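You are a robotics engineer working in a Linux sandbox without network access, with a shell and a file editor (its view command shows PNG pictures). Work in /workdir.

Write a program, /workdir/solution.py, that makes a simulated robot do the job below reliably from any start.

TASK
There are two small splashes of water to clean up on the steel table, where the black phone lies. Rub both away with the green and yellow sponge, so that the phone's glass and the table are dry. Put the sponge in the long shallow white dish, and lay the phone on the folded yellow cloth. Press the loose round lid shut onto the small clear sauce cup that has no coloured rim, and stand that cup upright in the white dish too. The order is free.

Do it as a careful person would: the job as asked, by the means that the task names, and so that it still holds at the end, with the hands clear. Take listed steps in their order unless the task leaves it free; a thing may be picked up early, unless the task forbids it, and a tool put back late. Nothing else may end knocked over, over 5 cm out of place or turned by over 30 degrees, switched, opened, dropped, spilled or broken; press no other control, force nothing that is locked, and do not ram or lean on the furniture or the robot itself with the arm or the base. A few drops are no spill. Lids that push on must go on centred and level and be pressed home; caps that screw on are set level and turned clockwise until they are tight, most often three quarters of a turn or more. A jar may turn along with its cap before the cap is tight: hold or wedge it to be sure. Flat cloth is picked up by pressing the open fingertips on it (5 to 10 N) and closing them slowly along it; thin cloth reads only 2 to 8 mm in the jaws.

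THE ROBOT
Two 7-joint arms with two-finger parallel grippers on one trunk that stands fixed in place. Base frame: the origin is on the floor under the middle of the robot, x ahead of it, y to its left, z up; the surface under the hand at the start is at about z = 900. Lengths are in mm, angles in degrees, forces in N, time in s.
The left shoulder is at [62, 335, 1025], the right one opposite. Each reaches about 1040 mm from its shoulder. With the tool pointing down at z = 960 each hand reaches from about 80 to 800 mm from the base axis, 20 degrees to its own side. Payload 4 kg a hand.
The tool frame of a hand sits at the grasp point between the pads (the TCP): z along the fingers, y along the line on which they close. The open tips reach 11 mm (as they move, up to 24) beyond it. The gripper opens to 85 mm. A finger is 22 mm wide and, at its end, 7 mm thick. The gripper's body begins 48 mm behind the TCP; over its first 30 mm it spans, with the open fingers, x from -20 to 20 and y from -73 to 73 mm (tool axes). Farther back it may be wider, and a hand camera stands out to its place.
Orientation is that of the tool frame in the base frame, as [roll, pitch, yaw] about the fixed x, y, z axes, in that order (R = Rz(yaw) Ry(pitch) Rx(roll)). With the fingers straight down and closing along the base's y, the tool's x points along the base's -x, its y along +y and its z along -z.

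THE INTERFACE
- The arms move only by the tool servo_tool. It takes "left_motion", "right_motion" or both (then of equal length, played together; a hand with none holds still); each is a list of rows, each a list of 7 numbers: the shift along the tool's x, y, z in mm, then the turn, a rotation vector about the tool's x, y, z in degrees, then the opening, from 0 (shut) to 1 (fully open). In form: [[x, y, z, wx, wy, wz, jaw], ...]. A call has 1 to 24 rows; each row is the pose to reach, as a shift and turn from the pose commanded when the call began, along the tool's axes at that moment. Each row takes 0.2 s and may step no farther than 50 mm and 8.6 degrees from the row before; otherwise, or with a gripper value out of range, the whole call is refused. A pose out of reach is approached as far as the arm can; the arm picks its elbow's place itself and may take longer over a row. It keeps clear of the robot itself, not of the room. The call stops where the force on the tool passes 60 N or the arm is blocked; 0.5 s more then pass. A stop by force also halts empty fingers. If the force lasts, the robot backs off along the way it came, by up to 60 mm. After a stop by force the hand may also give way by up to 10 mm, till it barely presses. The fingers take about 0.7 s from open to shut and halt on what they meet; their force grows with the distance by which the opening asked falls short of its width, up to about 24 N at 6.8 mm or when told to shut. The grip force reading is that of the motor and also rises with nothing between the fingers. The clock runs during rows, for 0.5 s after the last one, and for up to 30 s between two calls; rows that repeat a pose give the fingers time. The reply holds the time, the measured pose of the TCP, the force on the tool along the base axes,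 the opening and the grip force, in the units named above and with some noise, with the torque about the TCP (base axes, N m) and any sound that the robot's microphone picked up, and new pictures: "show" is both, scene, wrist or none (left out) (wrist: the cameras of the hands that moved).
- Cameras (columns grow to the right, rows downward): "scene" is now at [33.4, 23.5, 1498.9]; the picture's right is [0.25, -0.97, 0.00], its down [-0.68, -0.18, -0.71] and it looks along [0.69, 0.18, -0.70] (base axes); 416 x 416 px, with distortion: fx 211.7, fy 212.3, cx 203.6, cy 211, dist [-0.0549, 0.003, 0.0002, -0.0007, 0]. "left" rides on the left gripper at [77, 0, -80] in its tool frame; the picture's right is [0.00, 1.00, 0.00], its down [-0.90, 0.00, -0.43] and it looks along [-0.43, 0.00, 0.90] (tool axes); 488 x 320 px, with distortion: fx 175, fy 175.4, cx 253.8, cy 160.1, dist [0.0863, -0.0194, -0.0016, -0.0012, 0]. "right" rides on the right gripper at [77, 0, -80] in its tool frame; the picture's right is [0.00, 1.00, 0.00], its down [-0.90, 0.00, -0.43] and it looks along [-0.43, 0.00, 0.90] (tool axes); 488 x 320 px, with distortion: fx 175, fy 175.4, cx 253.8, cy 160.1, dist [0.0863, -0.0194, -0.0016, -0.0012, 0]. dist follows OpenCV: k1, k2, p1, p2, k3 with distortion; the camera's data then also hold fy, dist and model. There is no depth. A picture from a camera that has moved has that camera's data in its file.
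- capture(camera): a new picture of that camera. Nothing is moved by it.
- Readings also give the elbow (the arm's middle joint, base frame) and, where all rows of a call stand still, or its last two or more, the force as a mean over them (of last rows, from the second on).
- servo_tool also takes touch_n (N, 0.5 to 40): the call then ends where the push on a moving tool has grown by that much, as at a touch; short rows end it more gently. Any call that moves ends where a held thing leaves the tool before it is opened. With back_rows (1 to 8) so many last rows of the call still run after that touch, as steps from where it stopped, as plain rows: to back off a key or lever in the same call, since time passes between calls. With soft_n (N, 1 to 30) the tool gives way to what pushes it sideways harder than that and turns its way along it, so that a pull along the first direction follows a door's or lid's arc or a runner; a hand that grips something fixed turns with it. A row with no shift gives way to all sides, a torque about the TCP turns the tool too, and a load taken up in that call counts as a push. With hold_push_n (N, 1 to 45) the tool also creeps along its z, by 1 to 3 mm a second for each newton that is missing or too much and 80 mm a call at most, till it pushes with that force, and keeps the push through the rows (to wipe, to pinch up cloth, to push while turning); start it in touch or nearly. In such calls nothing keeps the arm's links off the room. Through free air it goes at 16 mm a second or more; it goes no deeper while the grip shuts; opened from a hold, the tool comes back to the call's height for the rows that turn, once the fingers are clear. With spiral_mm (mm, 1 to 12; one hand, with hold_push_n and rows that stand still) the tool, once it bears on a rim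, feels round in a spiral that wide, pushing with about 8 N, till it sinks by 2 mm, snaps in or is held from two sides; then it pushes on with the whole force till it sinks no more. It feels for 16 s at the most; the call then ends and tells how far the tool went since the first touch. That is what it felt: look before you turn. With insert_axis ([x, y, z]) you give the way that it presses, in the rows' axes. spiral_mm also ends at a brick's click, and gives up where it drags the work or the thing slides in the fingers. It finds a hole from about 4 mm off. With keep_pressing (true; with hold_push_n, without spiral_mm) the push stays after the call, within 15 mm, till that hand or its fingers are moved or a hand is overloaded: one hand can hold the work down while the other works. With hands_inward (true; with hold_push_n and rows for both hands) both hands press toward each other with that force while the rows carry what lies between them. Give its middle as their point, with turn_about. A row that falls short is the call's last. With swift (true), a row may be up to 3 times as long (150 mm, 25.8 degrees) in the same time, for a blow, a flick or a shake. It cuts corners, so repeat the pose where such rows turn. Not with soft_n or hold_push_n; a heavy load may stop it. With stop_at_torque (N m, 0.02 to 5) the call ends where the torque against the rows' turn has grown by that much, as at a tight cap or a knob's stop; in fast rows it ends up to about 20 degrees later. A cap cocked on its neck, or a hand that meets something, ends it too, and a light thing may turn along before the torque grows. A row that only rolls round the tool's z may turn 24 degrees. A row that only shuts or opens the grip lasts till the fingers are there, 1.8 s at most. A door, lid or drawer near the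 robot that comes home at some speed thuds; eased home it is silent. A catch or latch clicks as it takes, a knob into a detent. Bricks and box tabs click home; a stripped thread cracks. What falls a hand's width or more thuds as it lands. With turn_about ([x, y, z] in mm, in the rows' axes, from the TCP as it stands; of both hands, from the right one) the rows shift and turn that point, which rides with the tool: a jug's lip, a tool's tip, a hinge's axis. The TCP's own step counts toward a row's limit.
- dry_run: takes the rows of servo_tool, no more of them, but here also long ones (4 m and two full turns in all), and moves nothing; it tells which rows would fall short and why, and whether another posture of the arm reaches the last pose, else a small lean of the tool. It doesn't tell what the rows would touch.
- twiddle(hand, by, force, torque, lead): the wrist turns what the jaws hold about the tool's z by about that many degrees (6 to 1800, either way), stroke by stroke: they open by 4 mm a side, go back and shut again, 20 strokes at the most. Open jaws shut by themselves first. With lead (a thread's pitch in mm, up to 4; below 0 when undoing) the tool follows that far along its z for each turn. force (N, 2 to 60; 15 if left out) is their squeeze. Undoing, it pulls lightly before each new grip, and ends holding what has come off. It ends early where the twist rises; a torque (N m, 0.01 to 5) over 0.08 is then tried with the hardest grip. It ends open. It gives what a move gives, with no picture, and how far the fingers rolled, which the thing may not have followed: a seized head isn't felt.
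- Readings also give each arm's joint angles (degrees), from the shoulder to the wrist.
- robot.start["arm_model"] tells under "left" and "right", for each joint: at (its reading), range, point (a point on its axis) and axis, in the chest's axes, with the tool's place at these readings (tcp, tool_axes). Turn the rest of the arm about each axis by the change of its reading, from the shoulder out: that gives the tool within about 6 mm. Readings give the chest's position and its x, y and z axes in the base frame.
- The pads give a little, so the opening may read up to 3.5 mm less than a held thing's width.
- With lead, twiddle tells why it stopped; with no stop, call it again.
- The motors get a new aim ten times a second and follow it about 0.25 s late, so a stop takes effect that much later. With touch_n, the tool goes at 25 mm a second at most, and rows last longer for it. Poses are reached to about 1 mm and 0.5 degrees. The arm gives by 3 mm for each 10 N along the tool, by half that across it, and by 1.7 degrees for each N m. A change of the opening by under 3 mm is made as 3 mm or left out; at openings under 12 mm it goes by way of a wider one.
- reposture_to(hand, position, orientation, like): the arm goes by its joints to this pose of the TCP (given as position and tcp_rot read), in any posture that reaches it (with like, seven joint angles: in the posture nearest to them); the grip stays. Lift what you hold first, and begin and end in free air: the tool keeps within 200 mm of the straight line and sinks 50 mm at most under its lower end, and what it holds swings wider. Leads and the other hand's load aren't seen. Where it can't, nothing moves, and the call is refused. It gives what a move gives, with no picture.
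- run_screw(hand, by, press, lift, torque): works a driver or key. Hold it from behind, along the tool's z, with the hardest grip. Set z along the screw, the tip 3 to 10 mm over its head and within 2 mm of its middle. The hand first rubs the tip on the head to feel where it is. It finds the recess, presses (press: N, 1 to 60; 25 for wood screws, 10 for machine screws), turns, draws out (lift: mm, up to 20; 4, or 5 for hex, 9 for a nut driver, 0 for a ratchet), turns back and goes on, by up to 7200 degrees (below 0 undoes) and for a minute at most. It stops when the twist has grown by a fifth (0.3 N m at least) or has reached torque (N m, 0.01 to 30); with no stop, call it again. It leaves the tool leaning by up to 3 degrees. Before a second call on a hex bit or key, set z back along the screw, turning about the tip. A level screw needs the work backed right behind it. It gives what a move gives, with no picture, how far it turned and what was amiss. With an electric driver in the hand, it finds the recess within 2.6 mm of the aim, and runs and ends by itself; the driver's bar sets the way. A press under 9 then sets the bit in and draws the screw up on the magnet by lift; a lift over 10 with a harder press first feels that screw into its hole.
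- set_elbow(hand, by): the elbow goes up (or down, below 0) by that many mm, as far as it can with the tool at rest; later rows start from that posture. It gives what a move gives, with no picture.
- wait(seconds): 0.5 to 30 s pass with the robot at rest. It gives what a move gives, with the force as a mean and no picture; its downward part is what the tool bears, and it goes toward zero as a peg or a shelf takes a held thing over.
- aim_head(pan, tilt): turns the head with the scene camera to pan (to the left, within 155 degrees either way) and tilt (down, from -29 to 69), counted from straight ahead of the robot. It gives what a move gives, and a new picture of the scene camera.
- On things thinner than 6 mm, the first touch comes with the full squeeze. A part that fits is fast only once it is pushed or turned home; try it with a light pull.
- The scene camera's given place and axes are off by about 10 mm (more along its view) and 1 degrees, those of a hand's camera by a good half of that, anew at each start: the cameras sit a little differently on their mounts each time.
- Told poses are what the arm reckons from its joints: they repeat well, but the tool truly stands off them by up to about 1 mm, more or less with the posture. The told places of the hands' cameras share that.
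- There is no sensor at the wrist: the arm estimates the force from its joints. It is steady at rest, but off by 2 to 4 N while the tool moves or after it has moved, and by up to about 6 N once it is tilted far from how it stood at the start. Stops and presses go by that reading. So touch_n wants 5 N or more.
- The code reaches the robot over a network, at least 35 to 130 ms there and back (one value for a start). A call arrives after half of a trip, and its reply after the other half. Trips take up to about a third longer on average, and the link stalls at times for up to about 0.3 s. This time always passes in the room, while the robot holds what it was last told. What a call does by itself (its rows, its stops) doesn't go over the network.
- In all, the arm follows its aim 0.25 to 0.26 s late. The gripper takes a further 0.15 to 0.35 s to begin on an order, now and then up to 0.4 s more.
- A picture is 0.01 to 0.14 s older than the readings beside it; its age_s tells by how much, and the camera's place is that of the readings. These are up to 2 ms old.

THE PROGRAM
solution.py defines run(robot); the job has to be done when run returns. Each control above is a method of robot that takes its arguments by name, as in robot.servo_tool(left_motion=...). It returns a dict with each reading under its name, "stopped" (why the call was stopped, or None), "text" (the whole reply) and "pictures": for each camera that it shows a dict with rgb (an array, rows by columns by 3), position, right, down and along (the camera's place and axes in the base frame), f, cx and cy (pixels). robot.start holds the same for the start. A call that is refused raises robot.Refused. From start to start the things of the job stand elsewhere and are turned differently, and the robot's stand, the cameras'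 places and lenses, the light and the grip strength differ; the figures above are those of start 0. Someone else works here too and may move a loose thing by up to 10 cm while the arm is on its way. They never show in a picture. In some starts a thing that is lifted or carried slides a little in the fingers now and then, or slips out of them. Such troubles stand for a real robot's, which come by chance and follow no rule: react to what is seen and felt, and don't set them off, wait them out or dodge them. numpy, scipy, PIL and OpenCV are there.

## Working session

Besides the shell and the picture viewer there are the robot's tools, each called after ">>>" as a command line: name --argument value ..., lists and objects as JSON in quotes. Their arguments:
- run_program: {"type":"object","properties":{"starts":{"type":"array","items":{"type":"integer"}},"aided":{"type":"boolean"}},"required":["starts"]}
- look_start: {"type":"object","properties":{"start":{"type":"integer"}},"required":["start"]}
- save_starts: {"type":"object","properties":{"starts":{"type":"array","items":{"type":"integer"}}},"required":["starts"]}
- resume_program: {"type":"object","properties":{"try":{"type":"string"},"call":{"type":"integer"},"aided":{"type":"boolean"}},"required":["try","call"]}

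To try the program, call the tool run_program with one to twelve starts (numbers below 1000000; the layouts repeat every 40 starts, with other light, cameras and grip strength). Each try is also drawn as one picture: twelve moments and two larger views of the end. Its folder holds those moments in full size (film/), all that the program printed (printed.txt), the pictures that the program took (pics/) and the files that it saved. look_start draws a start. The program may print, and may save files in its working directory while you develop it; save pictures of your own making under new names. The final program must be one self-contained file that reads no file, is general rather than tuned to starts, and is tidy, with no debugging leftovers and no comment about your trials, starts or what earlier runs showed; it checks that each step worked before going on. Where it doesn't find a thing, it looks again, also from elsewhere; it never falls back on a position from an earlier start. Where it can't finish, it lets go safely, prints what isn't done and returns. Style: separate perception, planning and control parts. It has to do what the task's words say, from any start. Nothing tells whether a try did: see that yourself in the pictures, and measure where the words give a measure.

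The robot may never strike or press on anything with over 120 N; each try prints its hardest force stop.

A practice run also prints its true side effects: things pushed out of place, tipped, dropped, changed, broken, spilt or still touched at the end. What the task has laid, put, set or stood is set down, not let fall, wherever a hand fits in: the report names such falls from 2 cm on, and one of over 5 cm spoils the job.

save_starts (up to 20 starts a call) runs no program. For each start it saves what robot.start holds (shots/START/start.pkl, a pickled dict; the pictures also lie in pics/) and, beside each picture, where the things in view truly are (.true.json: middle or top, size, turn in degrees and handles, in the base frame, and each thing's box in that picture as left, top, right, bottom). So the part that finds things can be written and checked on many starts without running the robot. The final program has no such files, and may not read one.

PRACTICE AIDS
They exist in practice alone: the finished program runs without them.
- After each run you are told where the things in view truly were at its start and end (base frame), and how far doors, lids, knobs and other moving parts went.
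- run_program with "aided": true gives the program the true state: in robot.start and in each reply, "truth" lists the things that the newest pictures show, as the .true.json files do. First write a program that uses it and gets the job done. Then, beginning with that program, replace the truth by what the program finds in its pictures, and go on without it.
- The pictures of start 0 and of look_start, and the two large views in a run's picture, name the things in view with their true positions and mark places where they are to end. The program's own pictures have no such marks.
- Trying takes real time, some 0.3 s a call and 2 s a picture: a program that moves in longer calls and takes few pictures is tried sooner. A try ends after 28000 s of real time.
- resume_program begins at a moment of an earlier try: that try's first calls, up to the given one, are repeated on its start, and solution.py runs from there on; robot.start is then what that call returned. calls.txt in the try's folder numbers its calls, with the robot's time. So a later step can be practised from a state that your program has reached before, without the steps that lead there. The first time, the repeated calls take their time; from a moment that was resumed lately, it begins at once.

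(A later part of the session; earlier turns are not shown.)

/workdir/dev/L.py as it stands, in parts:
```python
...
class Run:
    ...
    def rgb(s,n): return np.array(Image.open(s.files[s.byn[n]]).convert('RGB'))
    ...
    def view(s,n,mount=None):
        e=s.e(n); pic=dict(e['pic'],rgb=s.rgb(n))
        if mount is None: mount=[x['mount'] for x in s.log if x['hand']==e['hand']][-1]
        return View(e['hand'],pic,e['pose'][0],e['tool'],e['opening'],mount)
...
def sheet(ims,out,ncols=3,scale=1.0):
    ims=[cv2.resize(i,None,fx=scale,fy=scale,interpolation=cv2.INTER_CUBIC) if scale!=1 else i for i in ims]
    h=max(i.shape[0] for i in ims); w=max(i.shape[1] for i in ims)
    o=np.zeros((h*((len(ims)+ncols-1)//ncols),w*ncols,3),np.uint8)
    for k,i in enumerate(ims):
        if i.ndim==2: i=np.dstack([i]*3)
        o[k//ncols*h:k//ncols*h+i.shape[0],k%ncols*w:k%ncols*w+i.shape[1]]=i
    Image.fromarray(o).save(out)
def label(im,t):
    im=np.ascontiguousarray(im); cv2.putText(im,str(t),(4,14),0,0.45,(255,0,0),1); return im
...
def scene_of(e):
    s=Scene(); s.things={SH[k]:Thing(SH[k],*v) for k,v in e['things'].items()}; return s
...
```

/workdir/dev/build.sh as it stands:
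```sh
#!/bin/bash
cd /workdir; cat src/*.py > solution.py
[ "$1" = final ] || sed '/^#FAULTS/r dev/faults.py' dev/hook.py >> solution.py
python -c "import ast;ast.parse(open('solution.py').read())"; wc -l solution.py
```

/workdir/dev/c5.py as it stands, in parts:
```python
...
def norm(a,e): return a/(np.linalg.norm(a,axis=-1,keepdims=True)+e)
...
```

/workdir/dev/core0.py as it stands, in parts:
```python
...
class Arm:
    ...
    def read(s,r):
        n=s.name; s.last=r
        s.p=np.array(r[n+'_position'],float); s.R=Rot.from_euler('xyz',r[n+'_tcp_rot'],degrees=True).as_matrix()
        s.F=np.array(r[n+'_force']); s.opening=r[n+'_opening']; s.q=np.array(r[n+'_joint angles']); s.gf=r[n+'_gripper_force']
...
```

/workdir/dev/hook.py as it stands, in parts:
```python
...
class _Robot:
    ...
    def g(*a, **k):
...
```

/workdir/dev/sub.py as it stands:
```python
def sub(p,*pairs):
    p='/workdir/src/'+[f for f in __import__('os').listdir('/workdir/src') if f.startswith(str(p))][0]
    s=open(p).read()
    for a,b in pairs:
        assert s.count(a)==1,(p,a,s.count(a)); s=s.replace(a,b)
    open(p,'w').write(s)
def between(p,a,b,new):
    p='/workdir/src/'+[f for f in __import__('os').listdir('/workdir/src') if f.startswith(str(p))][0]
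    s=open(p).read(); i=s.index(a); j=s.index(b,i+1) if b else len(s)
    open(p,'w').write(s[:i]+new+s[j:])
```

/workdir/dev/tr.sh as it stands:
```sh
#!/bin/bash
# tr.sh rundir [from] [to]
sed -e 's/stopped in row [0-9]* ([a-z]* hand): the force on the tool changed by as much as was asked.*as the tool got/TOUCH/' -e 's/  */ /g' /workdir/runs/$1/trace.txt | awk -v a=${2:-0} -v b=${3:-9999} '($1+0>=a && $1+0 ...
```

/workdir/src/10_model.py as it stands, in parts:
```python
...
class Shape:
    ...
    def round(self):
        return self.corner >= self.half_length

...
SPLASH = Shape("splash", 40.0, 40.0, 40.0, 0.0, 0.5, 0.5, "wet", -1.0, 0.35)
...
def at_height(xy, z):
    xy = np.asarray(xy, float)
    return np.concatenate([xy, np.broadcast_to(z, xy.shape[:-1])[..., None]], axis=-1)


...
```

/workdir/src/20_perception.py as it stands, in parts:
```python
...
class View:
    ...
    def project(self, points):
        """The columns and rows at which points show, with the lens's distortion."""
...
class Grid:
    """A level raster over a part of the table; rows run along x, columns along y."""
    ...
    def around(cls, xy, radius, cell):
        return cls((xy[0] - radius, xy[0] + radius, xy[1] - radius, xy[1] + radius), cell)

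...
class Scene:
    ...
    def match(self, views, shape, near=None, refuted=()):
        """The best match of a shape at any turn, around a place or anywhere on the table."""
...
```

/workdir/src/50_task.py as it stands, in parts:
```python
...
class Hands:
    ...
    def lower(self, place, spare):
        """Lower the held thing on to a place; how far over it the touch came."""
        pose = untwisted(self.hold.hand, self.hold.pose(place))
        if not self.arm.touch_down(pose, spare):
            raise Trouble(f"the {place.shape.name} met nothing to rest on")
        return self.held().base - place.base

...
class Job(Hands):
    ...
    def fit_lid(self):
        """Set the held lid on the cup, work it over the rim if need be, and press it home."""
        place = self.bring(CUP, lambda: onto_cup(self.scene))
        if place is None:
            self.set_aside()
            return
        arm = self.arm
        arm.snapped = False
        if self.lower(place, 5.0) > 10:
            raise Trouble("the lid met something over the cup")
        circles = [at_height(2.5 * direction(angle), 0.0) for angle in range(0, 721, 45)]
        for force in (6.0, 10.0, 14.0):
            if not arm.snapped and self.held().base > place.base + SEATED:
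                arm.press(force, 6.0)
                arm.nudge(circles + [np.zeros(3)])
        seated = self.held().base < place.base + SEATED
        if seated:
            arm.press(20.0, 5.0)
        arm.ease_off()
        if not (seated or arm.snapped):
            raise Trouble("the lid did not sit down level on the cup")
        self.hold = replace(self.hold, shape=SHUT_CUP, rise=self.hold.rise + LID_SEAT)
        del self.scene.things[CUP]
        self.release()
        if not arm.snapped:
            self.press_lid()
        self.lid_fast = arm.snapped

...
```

>>> run_program --starts '[41,81,51,52,53,54,55,56]' --aided true

```text
start 41: the program ran to its end; ended at 377 s after 194 calls; force stops 0; side effects: none; picture: runs/029_start41/film.png
truly, at the start (base frame, mm): sponge middle [378.0, -36.0, 916.0]; ladle rest top [433.0, 408.0, 904.0], turned -92.0 degrees; sauce cup middle [469.0, 79.0, 920.0], turned -149.0 degrees; ladle rest middle [433.0, 408.0, 912.0], turned -92.0 degrees; mobile phone middle [700.0, -194.0, 904.0], turned -64.0 degrees; folded cleaning cloth middle [680.0, 155.0, 910.0], turned -90.0 degrees; lid side flap middle [540.0, -332.0, 933.0], turned to 15.7 degrees (shut 104.0, open 0.0); sauce cup lid middle [730.0, -20.0, 905.0], turned -90.0 degrees
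truly, at the end (base frame, mm): sponge middle [490.0, 405.0, 920.0]; ladle rest top [433.0, 408.0, 904.0], turned -92.0 degrees; sauce cup middle [376.0, 410.0, 924.0], turned -75.0 degrees; ladle rest middle [433.0, 408.0, 912.0], turned -92.0 degrees; mobile phone middle [679.0, 156.0, 925.0], turned -45.0 degrees; folded cleaning cloth middle [680.0, 155.0, 910.0], turned -90.0 degrees; sauce cup lid middle [376.0, 410.0, 942.0], turned -15.0 degrees; box lid middle [429.0, -618.0, 961.0], turned to 98.4 degrees (shut 98.0, open 0.0); fried-chicken box middle [458.0, -606.0, 959.0], turned -67.0 degrees; box lid middle [515.0, -444.0, 916.0], turned to 7.8 degrees (shut 98.0, open 0.0); fried-chicken box middle [599.0, -465.0, 987.0], turned 80.0 degrees; lid side flap middle [500.0, -559.0, 908.0], turned to 1.3 degrees (shut 104.0, open 0.0); lid side flap middle [475.0, -589.0, 903.0], turned to 3.6 degrees (shut 104.0, open 0.0); box lid middle [538.0, -492.0, 916.0], turned to 9.8 degrees (shut 98.0, open 0.0); fried-chicken box middle [604.0, -550.0, 982.0], turned 54.0 degrees; lid side flap middle [540.0, -332.0, 933.0], turned to 15.7 degrees (shut 104.0, open 0.0)
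truly, parts that move: lid side flap turns from 104 (shut) to 0 (open) degrees: 15.7 at the start, 1.3 to 15.7 on the way, 1.3 at the end; corner tab turns from 89 (shut) to 0 (open) degrees: 0 at the start, 0 to 0 on the way, 0 at the end; corner tab turns from 88 (shut) to 0 (open) degrees: 0 at the start, 0 to 0 on the way, 0 at the end; box lid turns from 98 (shut) to 0 (open) degrees: 7.8 at the start, 7.8 to 7.8 on the way, 7.8 at the end; lid side flap turns from 104 (shut) to 0 (open) degrees: 15.7 at the start, 15.7 to 15.7 on the way, 15.7 at the end; box lid turns from 98 (shut) to 0 (open) degrees: 9.8 at the start, 9.8 to 9.8 on the way, 9.8 at the end; lid side flap turns from 104 (shut) to 0 (open) degrees: 1.3 at the start, 1.3 to 1.3 on the way, 1.3 at the end; box lid turns from 98 (shut) to 0 (open) degrees: 1.5 at the start, 1.5 to 1.5 on the way, 1.5 at the end

start 81: the program ran to its end; ended at 368 s after 193 calls; force stops 0; side effects: none; picture: runs/029_start81/film.png
truly, at the start (base frame, mm): sponge middle [378.0, -36.0, 916.0]; ladle rest top [433.0, 408.0, 904.0], turned -92.0 degrees; sauce cup middle [469.0, 79.0, 920.0], turned -149.0 degrees; ladle rest middle [433.0, 408.0, 912.0], turned -92.0 degrees; mobile phone middle [700.0, -194.0, 904.0], turned -64.0 degrees; folded cleaning cloth middle [680.0, 155.0, 910.0], turned -90.0 degrees; lid side flap middle [540.0, -332.0, 933.0], turned to 15.7 degrees (shut 104.0, open 0.0); lid side flap middle [774.0, 275.0, 1016.0], turned to -0.0 degrees (shut 101.0, open 0.0); rice meal box middle [685.0, 395.0, 929.0], turned -88.0 degrees; box lid middle [771.0, 398.0, 1025.0], turned to -8.0 degrees (shut 97.0, open 0.0); sauce cup lid middle [730.0,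 -20.0, 905.0], turned -90.0 degrees
truly, at the end (base frame, mm): sponge middle [487.0, 404.0, 920.0]; ladle rest top [433.0, 408.0, 904.0], turned -92.0 degrees; sauce cup middle [364.0, 411.0, 924.0], turned -76.0 degrees; ladle rest middle [433.0, 408.0, 912.0], turned -92.0 degrees; mobile phone middle [678.0, 156.0, 925.0], turned -58.0 degrees; folded cleaning cloth middle [680.0, 155.0, 910.0], turned -90.0 degrees; sauce cup lid middle [364.0, 411.0, 942.0], turned -16.0 degrees; box lid middle [429.0, -618.0, 961.0], turned to 98.4 degrees (shut 98.0, open 0.0); fried-chicken box middle [458.0, -606.0, 959.0], turned -67.0 degrees; box lid middle [515.0, -444.0, 916.0], turned to 7.8 degrees (shut 98.0, open 0.0); fried-chicken box middle [599.0, -465.0, 987.0], turned 80.0 degrees; lid side flap middle [500.0, -559.0, 908.0], turned to 1.3 degrees (shut 104.0, open 0.0); lid side flap middle [475.0, -589.0, 903.0], turned to 3.6 degrees (shut 104.0, open 0.0); box lid middle [538.0, -492.0, 916.0], turned to 9.8 degrees (shut 98.0, open 0.0); fried-chicken box middle [604.0, -550.0, 982.0], turned 54.0 degrees; lid side flap middle [540.0, -332.0, 933.0], turned to 15.7 degrees (shut 104.0, open 0.0)
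truly, parts that move: lid side flap turns from 104 (shut) to 0 (open) degrees: 15.7 at the start, 15.7 to 15.7 on the way, 15.7 at the end; lid side flap turns from 101 (shut) to 0 (open) degrees: -0 at the start, -0 to -0 on the way, -0 at the end; box lid turns from 97 (shut) to 0 (open) degrees: -8 at the start, -8 to -8 on the way, -8 at the end; lid side flap turns from 104 (shut) to 0 (open) degrees: 15.7 at the start, 1.3 to 15.7 on the way, 1.3 at the end; corner tab turns from 89 (shut) to 0 (open) degrees: 0 at the start, 0 to 0 on the way, 0 at the end; corner tab turns from 88 (shut) to 0 (open) degrees: 0 at the start, 0 to 0 on the way, 0 at the end; box lid turns from 98 (shut) to 0 (open) degrees: 7.8 at the start, 7.8 to 7.8 on the way, 7.8 at the end; box lid turns from 98 (shut) to 0 (open) degrees: 98.4 at the start, 98.4 to 98.4 on the way, 98.4 at the end

start 51: the program ran to its end; ended at 376 s after 197 calls; force stops 0; side effects: none; picture: runs/029_start51/film.png
truly, at the start (base frame, mm): sponge middle [542.0, -28.0, 916.0]; ladle rest top [580.0, 417.0, 904.0], turned -179.0 degrees; sauce cup middle [650.0, -20.0, 920.0], turned -90.0 degrees; ladle rest middle [580.0, 417.0, 912.0], turned -179.0 degrees; mobile phone middle [750.0, -194.0, 904.0], turned -64.0 degrees; folded cleaning cloth middle [725.0, 136.0, 910.0], turned -72.0 degrees; lid side flap middle [590.0, -332.0, 933.0], turned to 15.7 degrees (shut 104.0, open 0.0)
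truly, at the end (base frame, mm): sponge middle [580.0, 357.0, 920.0]; ladle rest top [580.0, 417.0, 904.0], turned -179.0 degrees; sauce cup middle [580.0, 476.0, 924.0], turned -30.0 degrees; ladle rest middle [580.0, 417.0, 912.0], turned -179.0 degrees; mobile phone middle [729.0, 133.0, 925.0], turned -60.0 degrees; folded cleaning cloth middle [725.0, 136.0, 910.0], turned -72.0 degrees; box lid middle [479.0, -618.0, 961.0], turned to 98.4 degrees (shut 98.0, open 0.0); fried-chicken box middle [508.0, -606.0, 959.0], turned -67.0 degrees; sauce cup lid middle [580.0, 476.0, 942.0], turned -30.0 degrees; box lid middle [565.0, -444.0, 916.0], turned to 7.8 degrees (shut 98.0, open 0.0); lid side flap middle [550.0, -559.0, 908.0], turned to 1.3 degrees (shut 104.0, open 0.0); box lid middle [588.0, -492.0, 916.0], turned to 9.8 degrees (shut 98.0, open 0.0); fried-chicken box middle [649.0, -465.0, 987.0], turned 80.0 degrees; fried-chicken box middle [654.0, -550.0, 982.0], turned 54.0 degrees; lid side flap middle [590.0, -332.0, 933.0], turned to 15.7 degrees (shut 104.0, open 0.0)
truly, parts that move: lid side flap turns from 104 (shut) to 0 (open) degrees: 15.7 at the start, 1.3 to 15.7 on the way, 15.7 at the end; box lid turns from 98 (shut) to 0 (open) degrees: 98.4 at the start, 98.4 to 98.4 on the way, 98.4 at the end; box lid turns from 98 (shut) to 0 (open) degrees: 7.8 at the start, 7.8 to 7.8 on the way, 7.8 at the end; lid side flap turns from 104 (shut) to 0 (open) degrees: 15.7 at the start, 15.7 to 15.7 on the way, 15.7 at the end; box lid turns from 98 (shut) to 0 (open) degrees: 9.8 at the start, 9.8 to 9.8 on the way, 9.8 at the end; lid side flap turns from 104 (shut) to 0 (open) degrees: 1.3 at the start, 1.3 to 1.3 on the way, 1.3 at the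 end; lid side flap turns from 104 (shut) to 0 (open) degrees: 3.6 at the start, 3.6 to 3.6 on the way, 3.6 at the end; lid side flap turns from 101 (shut) to 0 (open) degrees: -0 at the start, -0 to -0 on the way, -0 at the end

start 52: the program ran to its end; ended at 357 s after 197 calls; force stops 0; side effects: none; picture: runs/029_start52/film.png
truly, at the start (base frame, mm): sponge middle [532.0, -48.0, 916.0]; ladle rest top [471.0, 205.0, 904.0], turned -157.0 degrees; sauce cup middle [687.0, -100.0, 920.0], turned -174.0 degrees; ladle rest middle [471.0, 205.0, 912.0], turned -157.0 degrees; mobile phone middle [750.0, -244.0, 904.0], turned -64.0 degrees; folded cleaning cloth middle [743.0, 98.0, 910.0], turned -76.0 degrees; lid side flap middle [590.0, -382.0, 933.0], turned to 15.7 degrees (shut 104.0, open 0.0); box lid middle [566.0, -494.0, 916.0], turned to 7.8 degrees (shut 98.0, open 0.0); fried-chicken box middle [649.0, -515.0, 987.0], turned 80.0 degrees; box lid middle [589.0, -541.0, 916.0], turned to 9.8 degrees (shut 98.0, open 0.0)
truly, at the end (base frame, mm): sponge middle [489.0, 151.0, 920.0]; ladle rest top [471.0, 205.0, 904.0], turned -157.0 degrees; sauce cup middle [450.0, 258.0, 924.0], turned -152.0 degrees; ladle rest middle [471.0, 205.0, 912.0], turned -157.0 degrees; mobile phone middle [747.0, 100.0, 925.0], turned -60.0 degrees; folded cleaning cloth middle [743.0, 98.0, 910.0], turned -76.0 degrees; box lid middle [479.0, -668.0, 961.0], turned to 98.4 degrees (shut 98.0, open 0.0); fried-chicken box middle [508.0, -656.0, 959.0], turned -67.0 degrees; sauce cup lid middle [450.0, 258.0, 942.0], turned -66.0 degrees; box lid middle [566.0, -494.0, 916.0], turned to 7.8 degrees (shut 98.0, open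 0.0); lid side flap middle [590.0, -382.0, 933.0], turned to 15.7 degrees (shut 104.0, open 0.0); lid side flap middle [550.0, -609.0, 908.0], turned to 1.3 degrees (shut 104.0, open 0.0); fried-chicken box middle [649.0, -515.0, 987.0], turned 80.0 degrees; box lid middle [589.0, -541.0, 916.0], turned to 9.8 degrees (shut 98.0, open 0.0); fried-chicken box middle [654.0, -600.0, 982.0], turned 54.0 degrees; corner tab middle [668.0, 519.0, 901.0], turned to 0.0 degrees (shut 88.0, open 0.0)
truly, parts that move: lid side flap turns from 104 (shut) to 0 (open) degrees: 15.7 at the start, 15.7 to 15.7 on the way, 15.7 at the end; box lid turns from 98 (shut) to 0 (open) degrees: 7.8 at the start, 7.8 to 7.8 on the way, 7.8 at the end; box lid turns from 98 (shut) to 0 (open) degrees: 9.8 at the start, 9.8 to 9.8 on the way, 9.8 at the end; corner tab turns from 88 (shut) to 0 (open) degrees: 0 at the start, 0 to 0 on the way, 0 at the end; corner tab turns from 89 (shut) to 0 (open) degrees: 0 at the start, 0 to 0 on the way, 0 at the end; box lid turns from 98 (shut) to 0 (open) degrees: 98.4 at the start, 98.4 to 98.4 on the way, 98.4 at the end; lid side flap turns from 104 (shut) to 0 (open) degrees: 15.7 at the start, 15.7 to 15.7 on the way, 15.7 at the end; lid side flap turns from 104 (shut) to 0 (open) degrees: 1.3 at the start, 1.3 to 1.3 on the way, 1.3 at the end

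start 53: the program ran to its end; ended at 353 s after 194 calls; force stops 0; side effects: none; picture: runs/029_start53/film.png
truly, at the start (base frame, mm): sponge middle [481.0, 96.0, 916.0]; ladle rest top [448.0, 346.0, 904.0], turned 2.0 degrees; sauce cup middle [614.0, -39.0, 920.0], turned 120.0 degrees; ladle rest middle [448.0, 346.0, 912.0], turned 2.0 degrees; mobile phone middle [750.0, -194.0, 904.0], turned -64.0 degrees; folded cleaning cloth middle [730.0, 155.0, 910.0], turned -90.0 degrees; lid side flap middle [590.0, -332.0, 933.0], turned to 15.7 degrees (shut 104.0, open 0.0); box lid middle [565.0, -444.0, 916.0], turned to 7.8 degrees (shut 98.0, open 0.0); fried-chicken box middle [649.0, -465.0, 987.0], turned 80.0 degrees; box lid middle [588.0, -492.0, 916.0], turned to 9.8 degrees (shut 98.0, open 0.0); sauce cup lid middle [780.0, -20.0, 905.0], turned -90.0 degrees
truly, at the end (base frame, mm): sponge middle [451.0, 284.0, 920.0]; ladle rest top [448.0, 346.0, 904.0], turned 2.0 degrees; sauce cup middle [447.0, 405.0, 924.0], turned 168.0 degrees; ladle rest middle [448.0, 346.0, 912.0], turned 2.0 degrees; mobile phone middle [730.0, 155.0, 925.0], turned -60.0 degrees; folded cleaning cloth middle [730.0, 155.0, 910.0], turned -90.0 degrees; sauce cup lid middle [447.0, 405.0, 942.0], turned -43.0 degrees; box lid middle [479.0, -618.0, 961.0], turned to 98.4 degrees (shut 98.0, open 0.0); fried-chicken box middle [508.0, -606.0, 959.0], turned -67.0 degrees; box lid middle [565.0, -444.0, 916.0], turned to 7.8 degrees (shut 98.0, open 0.0); lid side flap middle [550.0, -559.0, 908.0], turned to 1.3 degrees (shut 104.0, open 0.0); box lid middle [588.0, -492.0, 916.0], turned to 9.8 degrees (shut 98.0, open 0.0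); fried-chicken box middle [649.0, -465.0, 987.0], turned 80.0 degrees; fried-chicken box middle [654.0, -550.0, 982.0], turned 54.0 degrees; lid side flap middle [590.0, -332.0, 933.0], turned to 15.7 degrees (shut 104.0, open 0.0)
truly, parts that move: lid side flap turns from 104 (shut) to 0 (open) degrees: 15.7 at the start, 1.3 to 15.7 on the way, 1.3 at the end; box lid turns from 98 (shut) to 0 (open) degrees: 7.8 at the start, 7.8 to 7.8 on the way, 7.8 at the end; box lid turns from 98 (shut) to 0 (open) degrees: 9.8 at the start, 9.8 to 9.8 on the way, 9.8 at the end; box lid turns from 98 (shut) to 0 (open) degrees: 98.4 at the start, 98.4 to 98.4 on the way, 98.4 at the end; lid side flap turns from 104 (shut) to 0 (open) degrees: 15.7 at the start, 15.7 to 15.7 on the way, 15.7 at the end; lid side flap turns from 104 (shut) to 0 (open) degrees: 1.3 at the start, 1.3 to 1.3 on the way, 1.3 at the end; lid side flap turns from 104 (shut) to 0 (open) degrees: 3.6 at the start, 3.6 to 3.6 on the way, 3.6 at the end; box lid turns from 98 (shut) to 0 (open) degrees: 1.5 at the start, 1.5 to 1.5 on the way, 1.5 at the end

start 54: the program ran to its end; ended at 360 s after 196 calls; force stops 0; side effects: none; picture: runs/029_start54/film.png
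truly, at the start (base frame, mm): sponge middle [436.0, 16.0, 916.0]; ladle rest top [471.0, 240.0, 904.0], turned 2.0 degrees; sauce cup middle [689.0, 37.0, 920.0], turned -98.0 degrees; ladle rest middle [471.0, 240.0, 912.0], turned 2.0 degrees; mobile phone middle [750.0, -144.0, 904.0], turned -64.0 degrees; folded cleaning cloth middle [715.0, 208.0, 910.0], turned -168.0 degrees; lid side flap middle [590.0, -282.0, 933.0], turned to 15.7 degrees (shut 104.0, open 0.0); box lid middle [566.0, -394.0, 916.0], turned to 7.8 degrees (shut 98.0, open 0.0)
truly, at the end (base frame, mm): sponge middle [468.0, 181.0, 920.0]; ladle rest top [471.0, 240.0, 904.0], turned 2.0 degrees; sauce cup middle [468.0, 301.0, 924.0], turned -67.0 degrees; ladle rest middle [471.0, 240.0, 912.0], turned 2.0 degrees; mobile phone middle [722.0, 205.0, 925.0], turned -47.0 degrees; folded cleaning cloth middle [715.0, 208.0, 910.0], turned -168.0 degrees; box lid middle [479.0, -568.0, 961.0], turned to 98.4 degrees (shut 98.0, open 0.0); fried-chicken box middle [508.0, -556.0, 959.0], turned -67.0 degrees; sauce cup lid middle [468.0, 301.0, 942.0], turned -74.0 degrees; lid side flap middle [550.0, -509.0, 908.0], turned to 1.3 degrees (shut 104.0, open 0.0); box lid middle [566.0, -394.0, 916.0], turned to 7.8 degrees (shut 98.0, open 0.0); box lid middle [589.0, -441.0, 916.0], turned to 9.8 degrees (shut 98.0, open 0.0); fried-chicken box middle [654.0, -500.0, 982.0], turned 54.0 degrees; fried-chicken box middle [649.0, -415.0, 987.0], turned 80.0 degrees; lid side flap middle [590.0, -282.0, 933.0], turned to 15.7 degrees (shut 104.0, open 0.0)
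truly, parts that move: lid side flap turns from 104 (shut) to 0 (open) degrees: 15.7 at the start, 15.7 to 15.7 on the way, 15.7 at the end; box lid turns from 98 (shut) to 0 (open) degrees: 7.8 at the start, 1.5 to 98.4 on the way, 7.8 at the end; box lid turns from 98 (shut) to 0 (open) degrees: 98.4 at the start, 98.4 to 98.4 on the way, 98.4 at the end; box lid turns from 98 (shut) to 0 (open) degrees: 7.8 at the start, 7.8 to 7.8 on the way, 7.8 at the end; lid side flap turns from 104 (shut) to 0 (open) degrees: 1.3 at the start, 1.3 to 1.3 on the way, 1.3 at the end; box lid turns from 98 (shut) to 0 (open) degrees: 9.8 at the start, 9.8 to 9.8 on the way, 9.8 at the end; lid side flap turns from 104 (shut) to 0 (open) degrees: 15.7 at the start, 15.7 to 15.7 on the way, 15.7 at the end; corner tab turns from 89 (shut) to 0 (open) degrees: 0 at the start, 0 to 0 on the way, 0 at the end

start 55: the program ran to its end; ended at 362 s after 194 calls; force stops 0; side effects: none; picture: runs/029_start55/film.png
truly, at the start (base frame, mm): sponge middle [465.0, -50.0, 916.0]; ladle rest top [500.0, 194.0, 904.0], turned 1.0 degrees; sauce cup middle [674.0, -116.0, 920.0], turned 29.0 degrees; ladle rest middle [500.0, 194.0, 912.0], turned 1.0 degrees; mobile phone middle [750.0, -244.0, 904.0], turned -64.0 degrees; folded cleaning cloth middle [730.0, 105.0, 910.0], turned -90.0 degrees; lid side flap middle [590.0, -382.0, 933.0], turned to 15.7 degrees (shut 104.0, open 0.0)
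truly, at the end (base frame, mm): sponge middle [495.0, 135.0, 920.0]; ladle rest top [500.0, 194.0, 904.0], turned 1.0 degrees; sauce cup middle [499.0, 260.0, 924.0], turned 47.0 degrees; ladle rest middle [500.0, 194.0, 912.0], turned 1.0 degrees; mobile phone middle [726.0, 102.0, 925.0], turned -58.0 degrees; folded cleaning cloth middle [730.0, 105.0, 910.0], turned -90.0 degrees; box lid middle [479.0, -668.0, 961.0], turned to 98.4 degrees (shut 98.0, open 0.0); fried-chicken box middle [508.0, -656.0, 959.0], turned -67.0 degrees; box lid middle [565.0, -494.0, 916.0], turned to 7.8 degrees (shut 98.0, open 0.0); sauce cup lid middle [499.0, 260.0, 942.0], turned -75.0 degrees; lid side flap middle [590.0, -382.0, 933.0], turned to 15.7 degrees (shut 104.0, open 0.0); lid side flap middle [550.0, -609.0, 908.0], turned to 1.3 degrees (shut 104.0, open 0.0); box lid middle [588.0, -542.0, 916.0], turned to 9.8 degrees (shut 98.0, open 0.0); fried-chicken box middle [649.0, -515.0, 987.0], turned 80.0 degrees; fried-chicken box middle [654.0, -600.0, 982.0], turned 54.0 degrees; corner tab middle [668.0, 519.0, 901.0], turned to 0.0 degrees (shut 88.0, open 0.0)
truly, parts that move: lid side flap turns from 104 (shut) to 0 (open) degrees: 15.7 at the start, 15.7 to 15.7 on the way, 15.7 at the end; corner tab turns from 88 (shut) to 0 (open) degrees: 0 at the start, 0 to 0 on the way, 0 at the end; corner tab turns from 89 (shut) to 0 (open) degrees: 0 at the start, 0 to 0 on the way, 0 at the end; box lid turns from 98 (shut) to 0 (open) degrees: 98.4 at the start, 98.4 to 98.4 on the way, 98.4 at the end; lid side flap turns from 104 (shut) to 0 (open) degrees: 15.7 at the start, 15.7 to 15.7 on the way, 15.7 at the end; box lid turns from 98 (shut) to 0 (open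) degrees: 7.8 at the start, 7.8 to 7.8 on the way, 7.8 at the end; box lid turns from 98 (shut) to 0 (open) degrees: 9.8 at the start, 9.8 to 9.8 on the way, 9.8 at the end; lid side flap turns from 104 (shut) to 0 (open) degrees: 1.3 at the start, 1.3 to 1.3 on the way, 1.3 at the end

start 56: the program ran to its end; ended at 348 s after 193 calls; force stops 0; side effects: none; picture: runs/029_start56/film.png
truly, at the start (base frame, mm): sponge middle [469.0, 60.0, 916.0]; ladle rest top [419.0, 285.0, 904.0], turned 5.0 degrees; sauce cup middle [549.0, -64.0, 920.0], turned 103.0 degrees; ladle rest middle [419.0, 285.0, 912.0], turned 5.0 degrees; mobile phone middle [700.0, -244.0, 904.0], turned -64.0 degrees; folded cleaning cloth middle [680.0, 105.0, 910.0], turned -90.0 degrees; lid side flap middle [540.0, -382.0, 933.0], turned to 15.7 degrees (shut 104.0, open 0.0); rice meal box middle [685.0, 345.0, 929.0], turned -88.0 degrees; lid side flap middle [774.0, 225.0, 1016.0], turned to -0.0 degrees (shut 101.0, open 0.0); box lid middle [515.0, -494.0, 916.0], turned to 7.8 degrees (shut 98.0, open 0.0); box lid middle [771.0, 348.0, 1025.0], turned to -8.0 degrees (shut 97.0, open 0.0); fried-chicken box middle [599.0, -515.0, 987.0], turned 80.0 degrees; sauce cup lid middle [730.0, -70.0, 905.0], turned -90.0 degrees; box lid middle [538.0, -542.0, 916.0], turned to 9.8 degrees (shut 98.0, open 0.0); corner tab middle [620.0, 506.0, 901.0], turned to 0.0 degrees (shut 89.0, open 0.0)
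truly, at the end (base frame, mm): sponge middle [426.0, 228.0, 920.0]; ladle rest top [419.0, 285.0, 904.0], turned 5.0 degrees; sauce cup middle [414.0, 342.0, 924.0], turned 154.0 degrees; ladle rest middle [419.0, 285.0, 912.0], turned 5.0 degrees; mobile phone middle [687.0, 99.0, 925.0], turned -61.0 degrees; folded cleaning cloth middle [680.0, 105.0, 910.0], turned -90.0 degrees; sauce cup lid middle [414.0, 342.0, 942.0], turned -25.0 degrees; box lid middle [429.0, -668.0, 961.0], turned to 98.4 degrees (shut 98.0, open 0.0); fried-chicken box middle [458.0, -656.0, 959.0], turned -67.0 degrees; box lid middle [515.0, -494.0, 916.0], turned to 7.8 degrees (shut 98.0, open 0.0); fried-chicken box middle [599.0, -515.0, 987.0], turned 80.0 degrees; lid side flap middle [540.0, -382.0, 933.0], turned to 15.7 degrees (shut 104.0, open 0.0); box lid middle [538.0, -542.0, 916.0], turned to 9.8 degrees (shut 98.0, open 0.0); lid side flap middle [500.0, -609.0, 908.0], turned to 1.3 degrees (shut 104.0, open 0.0); lid side flap middle [475.0, -639.0, 903.0], turned to 3.6 degrees (shut 104.0, open 0.0); fried-chicken box middle [604.0, -600.0, 982.0], turned 54.0 degrees
truly, parts that move: lid side flap turns from 104 (shut) to 0 (open) degrees: 15.7 at the start, 15.7 to 15.7 on the way, 15.7 at the end; lid side flap turns from 101 (shut) to 0 (open) degrees: -0 at the start, -0 to -0 on the way, -0 at the end; box lid turns from 98 (shut) to 0 (open) degrees: 7.8 at the start, 7.8 to 7.8 on the way, 7.8 at the end; box lid turns from 97 (shut) to 0 (open) degrees: -8 at the start, -8 to -8 on the way, -8 at the end; box lid turns from 98 (shut) to 0 (open) degrees: 9.8 at the start, 9.8 to 9.8 on the way, 9.8 at the end; corner tab turns from 89 (shut) to 0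 (open) degrees: 0 at the start, 0 to 0 on the way, 0 at the end; lid side flap turns from 104 (shut) to 0 (open) degrees: 15.7 at the start, 15.7 to 15.7 on the way, 15.7 at the end; corner tab turns from 89 (shut) to 0 (open) degrees: 0 at the start, 0 to 0 on the way, 0 at the end
```

```bash
cd /workdir; cat > dev/health.py <<'E'
import sys,glob,re,collections,numpy as np
least={'sponge':.5,'phone':.5,'dish':.5,'cloth':.55,'lid':.47,'cup':.38,'shut cup':.45}
good=collections.defaultdict(list); bad=[]; wet=[]; spl=[]; low=collections.defaultdict(list); F=[]
for pat in sys.argv[1:]:
  for f in sorted(glob.glob(f'/workdir/runs/{pat}/trace.txt')):
    run=f.split('/')[-2]; L=open(f).read().split('\n')
    for i,l in enumerate(L):
        m=re.match(r'\s*(\d+).*match -> (.*?) \[.*s=(\S+) err \[(.*?)\]',l)
        if m:
            n,nm,s,e=int(m[1]),m[2],float(m[3]),np.linalg.norm([float(x) for x in m[4].split()])
            if 'has_moved' in L[i+1]: continue
            if s>least[nm]:
                if e>8 and n>25: bad.append((run[1:],n,nm,s,round(e)))
                else: good[nm].append((s,run[1:],n))
        m=re.search(r'wetness -> (\w+) (\S+)',l)
        if m: wet.append((float(m[2]),m[1],run[1:]))
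        m=re.search(r'find_splash.*s=(\S+)',l)
        if m: spl.append((float(m[1]),run[1:]))
        m=re.search(r'F \[(.*?)\]',l)
        if m: F.append((np.linalg.norm([float(x) for x in m[1].split()]).round(1).item(),run[1:],l.split()[0]))
        m=re.search(r'lower -> (\S+)',l)
        if m: low['lower'].append((float(m[1]),run[1:],l.split()[0]))
    t=open(f).read()
    if 'heard: snap' not in t: print('no snap',run)
    if 'press_lid' in t: print('press_lid',run)
for k,v in good.items(): print(k,len(v),sorted(v)[:3])
print('accepted but off',bad); print('wet',sorted(wet)[-4:]); print('splash',sorted(spl)[:4]); print('force',sorted(F)[-3:]); print('lower',sorted(low['lower'])[:2],sorted(low['lower'])[-3:])
E
python dev/health.py '029*' '027_start[56]*' '027_start4[02-9]'
```

```text
cloth 57 [(0.67, '27_start40', 235), (0.67, '27_start43', 177), (0.68, '27_start67', 198)]
sponge 99 [(0.59, '27_start50', 25), (0.59, '29_start53', 25), (0.66, '27_start48', 25)]
phone 184 [(0.64, '27_start50', 25), (0.67, '27_start47', 96), (0.75, '27_start40', 25)]
dish 78 [(0.54, '27_start47', 145), (0.61, '27_start43', 77), (0.62, '29_start41', 75)]
lid 95 [(0.65, '27_start43', 42), (0.66, '29_start52', 42), (0.67, '29_start41', 45)]
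cup 60 [(0.41, '27_start40', 117), (0.56, '27_start44', 25), (0.58, '27_start43', 25)]
shut cup 99 [(0.49, '29_start51', 195), (0.5, '29_start56', 191), (0.54, '27_start47', 195)]
accepted but off [('29_start54', 178, 'cloth', 0.87, 8), ('29_start56', 175, 'cloth', 0.89, 9), ('27_start42', 75, 'dish', 0.55, 11), ('27_start42', 77, 'dish', 0.66, 9), ('27_start45', 170, 'phone', 0.94, 17), ('27_start47', 179, 'cloth', 0.91, 8), ('27_start49', 197, 'cloth', 0.92, 8)]
wet [(0.52, 'splash', '29_start54'), (0.55, 'splash', '27_start67'), (0.56, 'splash', '27_start44'), (0.67, 'splash', '27_start40')]
splash [(0.55, '29_start51'), (0.56, '29_start52'), (0.58, '29_start51'), (0.58, '29_start52')]
force [(14.5, '29_start54', '61'), (15.3, '27_start40', '61'), (15.7, '27_start45', '61')]
lower [(-0.6, '27_start48', '180'), (-0.2, '27_start42', '82')] [(6.6, '27_start47', '53'), (7.0, '27_start50', '53'), (9.1, '27_start44', '53')]
```

```bash
cd /workdir; dev/tr.sh 027_start44 49 66 140; dev/tr.sh 027_start45 166 174 130 | head -12; python - <<'E'
import sys; sys.path.insert(0,'/workdir/dev')
from L import *
ims=[]
for name in ('027_start40','027_start44'):
    r=Run(name); 
    for ns in (r.ns('confirm_splash')[:1],r.ns('check_dry')[:3]):
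        for n in ns:
            sp=scene_of(r.log[-1])[SPLASH]; v=r.view(n); g=Grid.around(sp.xy,100,0.85); u,w=v.project(at_height(g.xy,900.))
            ims.append(label(cv2.remap(r.rgb(n),u,w,cv2.INTER_CUBIC)[::-1,::-1].copy(),f'{name[4:]} {n}'))
sheet(ims,'dev/v.png',4)
E
```

```text
 49 103.2 truth moved sauce cup lid [640.0, -74.0, 951.0] -> [717.0, -119.0, 950.0] 0
 50 103.2 see_hold -> off [0.1 1.2] turn 0.0 w 76.7 lid [ 717. -118.8] yaw 15 base 948.6 s=1.00 err [-0. 0.2] z 950.0 tilt 0
 50 103.2 match -> cup [ 752.2 -169.2] yaw -0 base 900.0 s=0.15 err [ 35.2 -50.2] z 920.0 tilt 0
 50 103.2 has_moved -> False
 52 105.4 truth moved sauce cup lid [717.0, -119.0, 950.0] -> [717.0, -119.0, 941.0] 2
 52 105.4 . r [ 716.7 -119.8 961.1] F [-0.8 -0.1 -0.3] w 76.7 
 53 107.5 . r [ 716.3 -119.5 959.9] F [ 1.1 -0.6 0.1] w 76.7 TOUCH 
 53 107.5 lower -> 9.1
 54 108.7 . r [ 716.7 -119.5 959.7] F [-0.9 -1.1 2.4] w 76.7 
 55 109.9 . r [ 716.8 -119.3 959.6] F [-0.3 -1.5 4.2] w 76.7 
 56 111.2 . r [ 717.1 -119.3 959.5] F [-0.5 -0.8 6.2] w 76.7 
 57 115.4 . r [ 718.3 -119.9 959.4] F [ 0.4 -0.1 7.3] w 76.7 
 58 116.6 . r [ 718. -119.6 959.3] F [ 0.2 -0.2 9.3] w 76.7 
 59 117.8 . r [ 717.9 -119. 958.6] F [ 0.2 0.2 12.2] w 76.7 ['heard: snap']
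 60 122.0 . r [ 718.7 -119. 958. ] F [-0.5 -0.1 12.2] w 76.7 
 61 123.4 . r [ 717.1 -119.4 958.4] F [ 0.8 -0.6 3. ] w 76.7 
 62 124.8 . r [ 716. -119.6 956.5] F [-0.8 -0.9 -1.2] w 85.3 
 63 126.7 . r [ 681.4 -129. 1017.4] F [ 1. 0.3 -1.5] w 85.3 
 63 126.7 stow_cup
 63 126.7 pick shut cup 
 65 128.1 match -> shut cup [ 716.9 -119.1] yaw -0 base 900.0 s=0.76 err [-0.1 -0.1] z 938.0 tilt 0
166 310.1 match -> phone [ 750.4 -196.4] yaw 26 base 900.0 s=0.94 err [ 0.4 -2.4] z 904.0 tilt 0
166 310.1 wetness -> phone 0.00
166 310.1 pick phone 
168 312.3 match -> phone [ 750.7 -196.2] yaw 26 base 900.0 s=0.95 err [ 0.7 -2.2] z 904.0 tilt 0
169 313.5 truth moved mobile phone [750.0, -194.0, 904.0] -> [739.0, -210.0, 905.0] 0
170 313.5 truth moved mobile phone [739.0, -210.0, 905.0] -> [735.0, -217.0, 904.0] 0
170 313.5 match -> phone [ 745.1 -203.1] yaw 26 base 900.0 s=0.94 err [10.1 13.9] z 904.0 tilt 0
171 315.1 truth moved mobile phone [735.0, -217.0, 904.0] -> [710.0, -254.0, 904.0] 0
172 315.1 match -> phone [ 710.2 -256.8] yaw 23 base 900.0 s=0.88 err [ 0.2 -2.8] z 904.0 tilt 0
174 316.6 match -> phone [ 710.1 -256.8] yaw 23 base 900.0 s=0.95 err [ 0.1 -2.8] z 904.0 tilt 0
```

View /workdir/dev/v.png

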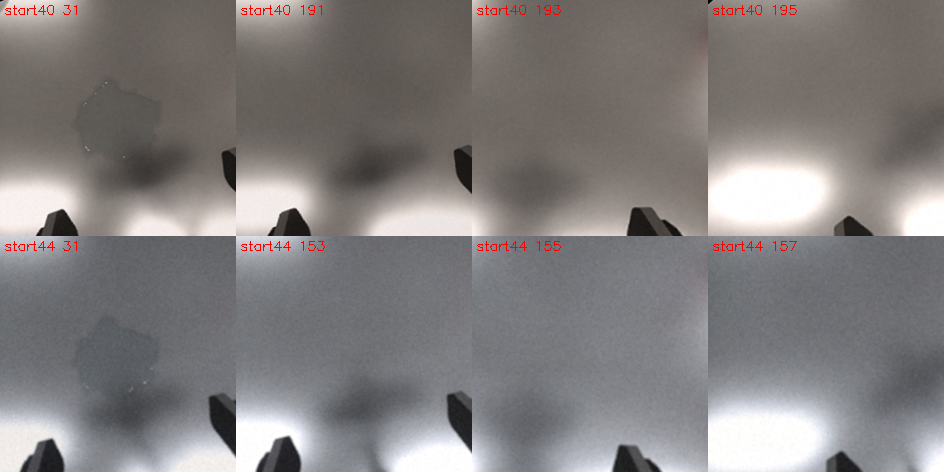

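```bash
cd /workdir; python - <<'E'
import sys; sys.path.insert(0,'dev')
from sub import *
sub('50',('if self.lower(place, 5.0) > 10:','if self.lower(place, 5.0) > 12:'))
E
cat > dev/faults.py <<'E'
_FAULTS = {(456,-1): {'lid':[2,1.0]},   # 39
 (433,-24): {'lid':[2,0.68]},  # 32
 (378,-36): {'lid':[1,0.5], 'shut cup':[1,0.4], 'phone':[1,0.4]},  # 1
}
E
dev/build.sh
```

```text
1765 solution.py
```

>>> run_program --starts '[79,72,41]' --aided true

```text
start 79: the program ran to its end; ended at 463 s after 258 calls; force stops 0; side effects: none; picture: runs/030_start79/film.png
truly, at the start (base frame, mm): sponge middle [456.0, -1.0, 916.0]; ladle rest top [502.0, 239.0, 904.0], turned -3.0 degrees; sauce cup middle [609.0, -21.0, 920.0], turned -54.0 degrees; ladle rest middle [502.0, 239.0, 912.0], turned -3.0 degrees; mobile phone middle [750.0, -194.0, 904.0], turned -64.0 degrees; folded cleaning cloth middle [706.0, 144.0, 910.0], turned 105.0 degrees; lid side flap middle [590.0, -332.0, 933.0], turned to 15.7 degrees (shut 104.0, open 0.0); box lid middle [565.0, -444.0, 916.0], turned to 7.8 degrees (shut 98.0, open 0.0)
truly, at the end (base frame, mm): sponge middle [499.0, 179.0, 920.0]; ladle rest top [502.0, 239.0, 904.0], turned -3.0 degrees; sauce cup middle [505.0, 297.0, 924.0], turned -26.0 degrees; ladle rest middle [502.0, 239.0, 912.0], turned -3.0 degrees; mobile phone middle [699.0, 142.0, 925.0], turned -49.0 degrees; folded cleaning cloth middle [706.0, 144.0, 910.0], turned 105.0 degrees; box lid middle [479.0, -618.0, 961.0], turned to 98.4 degrees (shut 98.0, open 0.0); fried-chicken box middle [508.0, -606.0, 959.0], turned -67.0 degrees; sauce cup lid middle [505.0, 297.0, 942.0], turned -63.0 degrees; box lid middle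 [565.0, -444.0, 916.0], turned to 7.8 degrees (shut 98.0, open 0.0); lid side flap middle [550.0, -559.0, 908.0], turned to 1.3 degrees (shut 104.0, open 0.0); box lid middle [588.0, -492.0, 916.0], turned to 9.8 degrees (shut 98.0, open 0.0); fried-chicken box middle [649.0, -465.0, 987.0], turned 80.0 degrees; fried-chicken box middle [654.0, -550.0, 982.0], turned 54.0 degrees; lid side flap middle [590.0, -332.0, 933.0], turned to 15.7 degrees (shut 104.0, open 0.0); corner tab middle [670.0, 556.0, 901.0], turned to 0.0 degrees (shut 89.0, open 0.0)
truly, parts that move: lid side flap turns from 104 (shut) to 0 (open) degrees: 15.7 at the start, 15.7 to 15.7 on the way, 15.7 at the end; box lid turns from 98 (shut) to 0 (open) degrees: 7.8 at the start, 1.5 to 7.8 on the way, 7.8 at the end; box lid turns from 98 (shut) to 0 (open) degrees: 98.4 at the start, 98.4 to 98.4 on the way, 98.4 at the end; box lid turns from 98 (shut) to 0 (open) degrees: 7.8 at the start, 7.8 to 7.8 on the way, 7.8 at the end; lid side flap turns from 104 (shut) to 0 (open) degrees: 15.7 at the start, 15.7 to 15.7 on the way, 15.7 at the end; box lid turns from 98 (shut) to 0 (open) degrees: 9.8 at the start, 9.8 to 9.8 on the way, 9.8 at the end; lid side flap turns from 104 (shut) to 0 (open) degrees: 1.3 at the start, 1.3 to 1.3 on the way, 1.3 at the end; lid side flap turns from 104 (shut) to 0 (open) degrees: 1.3 at the start, 1.3 to 1.3 on the way, 1.3 at the end
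Trouble: injected drop.

start 72: the program ran to its end; ended at 470 s after 252 calls; force stops 0; side effects: none; picture: runs/030_start72/film.png
truly, at the start (base frame, mm): sponge middle [433.0, -24.0, 916.0]; ladle rest top [470.0, 265.0, 904.0], turned 6.0 degrees; sauce cup middle [671.0, -51.0, 920.0], turned 0.0 degrees; ladle rest middle [470.0, 265.0, 912.0], turned 6.0 degrees; mobile phone middle [750.0, -194.0, 904.0], turned -64.0 degrees; folded cleaning cloth middle [674.0, 136.0, 910.0], turned 91.0 degrees; lid side flap middle [590.0, -332.0, 933.0], turned to 15.7 degrees (shut 104.0, open 0.0); box lid middle [566.0, -444.0, 916.0], turned to 7.8 degrees (shut 98.0, open 0.0); fried-chicken box middle [649.0, -465.0, 987.0], turned 80.0 degrees; box lid middle [589.0, -491.0, 916.0], turned to 9.8 degrees (shut 98.0, open 0.0); lid side flap middle [550.0, -559.0, 908.0], turned to 1.3 degrees (shut 104.0, open 0.0); fried-chicken box middle [508.0, -606.0, 959.0], turned -67.0 degrees; box lid middle [479.0, -618.0, 961.0], turned to 98.4 degrees (shut 98.0, open 0.0); fried-chicken box middle [654.0, -550.0, 982.0], turned 54.0 degrees; box lid middle [710.0, -487.0, 935.0], turned to 1.5 degrees (shut 98.0, open 0.0)
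truly, at the end (base frame, mm): sponge middle [472.0, 208.0, 920.0]; ladle rest top [470.0, 265.0, 904.0], turned 6.0 degrees; sauce cup middle [465.0, 322.0, 924.0], turned 29.0 degrees; ladle rest middle [470.0, 265.0, 912.0], turned 6.0 degrees; mobile phone middle [669.0, 135.0, 925.0], turned -59.0 degrees; folded cleaning cloth middle [674.0, 136.0, 910.0], turned 91.0 degrees; box lid middle [479.0, -618.0, 961.0], turned to 98.4 degrees (shut 98.0, open 0.0); fried-chicken box middle [508.0, -606.0, 959.0], turned -67.0 degrees; sauce cup lid middle [465.0, 322.0, 942.0], turned -66.0 degrees; box lid middle [566.0, -444.0, 916.0], turned to 7.8 degrees (shut 98.0, open 0.0); lid side flap middle [550.0, -559.0, 908.0], turned to 1.3 degrees (shut 104.0, open 0.0); box lid middle [589.0, -491.0, 916.0], turned to 9.8 degrees (shut 98.0, open 0.0); fried-chicken box middle [649.0, -465.0, 987.0], turned 80.0 degrees; fried-chicken box middle [654.0, -550.0, 982.0], turned 54.0 degrees; lid side flap middle [590.0, -332.0, 933.0], turned to 15.7 degrees (shut 104.0, open 0.0)
truly, parts that move: lid side flap turns from 104 (shut) to 0 (open) degrees: 15.7 at the start, 15.7 to 15.7 on the way, 15.7 at the end; box lid turns from 98 (shut) to 0 (open) degrees: 7.8 at the start, 7.8 to 7.8 on the way, 7.8 at the end; box lid turns from 98 (shut) to 0 (open) degrees: 9.8 at the start, 9.8 to 9.8 on the way, 9.8 at the end; lid side flap turns from 104 (shut) to 0 (open) degrees: 1.3 at the start, 1.3 to 1.3 on the way, 1.3 at the end; box lid turns from 98 (shut) to 0 (open) degrees: 98.4 at the start, 98.4 to 98.4 on the way, 98.4 at the end; box lid turns from 98 (shut) to 0 (open) degrees: 1.5 at the start, 1.5 to 1.5 on the way, 1.5 at the end; lid side flap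 turns from 104 (shut) to 0 (open) degrees: 3.6 at the start, 3.6 to 3.6 on the way, 3.6 at the end; lid side flap turns from 101 (shut) to 0 (open) degrees: -0 at the start, -0 to -0 on the way, -0 at the end
Trouble: injected drop.

start 41: the program ran to its end; ended at 711 s after 366 calls; force stops 0; side effects: none; picture: runs/030_start41/film.png
truly, at the start (base frame, mm): sponge middle [378.0, -36.0, 916.0]; ladle rest top [433.0, 408.0, 904.0], turned -92.0 degrees; sauce cup middle [469.0, 79.0, 920.0], turned -149.0 degrees; ladle rest middle [433.0, 408.0, 912.0], turned -92.0 degrees; mobile phone middle [700.0, -194.0, 904.0], turned -64.0 degrees; folded cleaning cloth middle [680.0, 155.0, 910.0], turned -90.0 degrees; lid side flap middle [540.0, -332.0, 933.0], turned to 15.7 degrees (shut 104.0, open 0.0); sauce cup lid middle [730.0, -20.0, 905.0], turned -90.0 degrees
truly, at the end (base frame, mm): sponge middle [488.0, 405.0, 920.0]; ladle rest top [433.0, 408.0, 904.0], turned -92.0 degrees; sauce cup middle [377.0, 409.0, 924.0], turned -77.0 degrees; ladle rest middle [433.0, 408.0, 912.0], turned -92.0 degrees; mobile phone middle [674.0, 152.0, 925.0], turned -58.0 degrees; folded cleaning cloth middle [677.0, 151.0, 910.0], turned -89.0 degrees; sauce cup lid middle [377.0, 409.0, 942.0], turned 21.0 degrees; box lid middle [429.0, -618.0, 961.0], turned to 98.4 degrees (shut 98.0, open 0.0); fried-chicken box middle [458.0, -606.0, 959.0], turned -67.0 degrees; box lid middle [515.0, -444.0, 916.0], turned to 7.8 degrees (shut 98.0, open 0.0); fried-chicken box middle [599.0, -465.0, 987.0], turned 80.0 degrees; lid side flap middle [500.0, -559.0, 908.0], turned to 1.3 degrees (shut 104.0, open 0.0); lid side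 flap middle [475.0, -589.0, 903.0], turned to 3.6 degrees (shut 104.0, open 0.0); box lid middle [538.0, -492.0, 916.0], turned to 9.8 degrees (shut 98.0, open 0.0); fried-chicken box middle [604.0, -550.0, 982.0], turned 54.0 degrees; lid side flap middle [540.0, -332.0, 933.0], turned to 15.7 degrees (shut 104.0, open 0.0)
truly, parts that move: lid side flap turns from 104 (shut) to 0 (open) degrees: 15.7 at the start, 1.3 to 15.7 on the way, 15.7 at the end; corner tab turns from 89 (shut) to 0 (open) degrees: 0 at the start, 0 to 0 on the way, 0 at the end; corner tab turns from 88 (shut) to 0 (open) degrees: 0 at the start, 0 to 0 on the way, 0 at the end; box lid turns from 98 (shut) to 0 (open) degrees: 7.8 at the start, 7.8 to 7.8 on the way, 7.8 at the end; lid side flap turns from 104 (shut) to 0 (open) degrees: 15.7 at the start, 15.7 to 15.7 on the way, 15.7 at the end; box lid turns from 98 (shut) to 0 (open) degrees: 9.8 at the start, 9.8 to 9.8 on the way, 9.8 at the end; lid side flap turns from 104 (shut) to 0 (open) degrees: 1.3 at the start, 1.3 to 1.3 on the way, 1.3 at the end; box lid turns from 98 (shut) to 0 (open) degrees: 1.5 at the start, 1.5 to 1.5 on the way, 1.5 at the end
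Trouble: injected drop.
Trouble: injected drop.
Trouble: injected drop.
```

```bash
cd /workdir; echo '_FAULTS = {}' > dev/faults.py; dev/build.sh final; grep -n -i 'truth\|pickle\|open(\|trial\|start [0-9]\|debug\|TODO' solution.py; grep -n 'print(' solution.py; awk 'length>105' solution.py; tail -c 300 solution.py; python -W error -c "import solution"; cp solution.py dev/final_v1.py
```

```text
1644 solution.py
1602:                print(f"Not done: the {shape.name} still looks wet after rubbing.")
1629:        print(f"Trouble: {trouble}.")
1644:        print(f"Not done: {words}.")
b.begin, robot)
    for _ in range(ROUNDS):
        if going_well and not job.undone():
            break
        going_well = succeeds(job.undone()[0][1] if going_well else job.take_stock, robot)
    succeeds(job.finish, robot)
    for words, _ in job.undone():
        print(f"Not done: {words}.")
```

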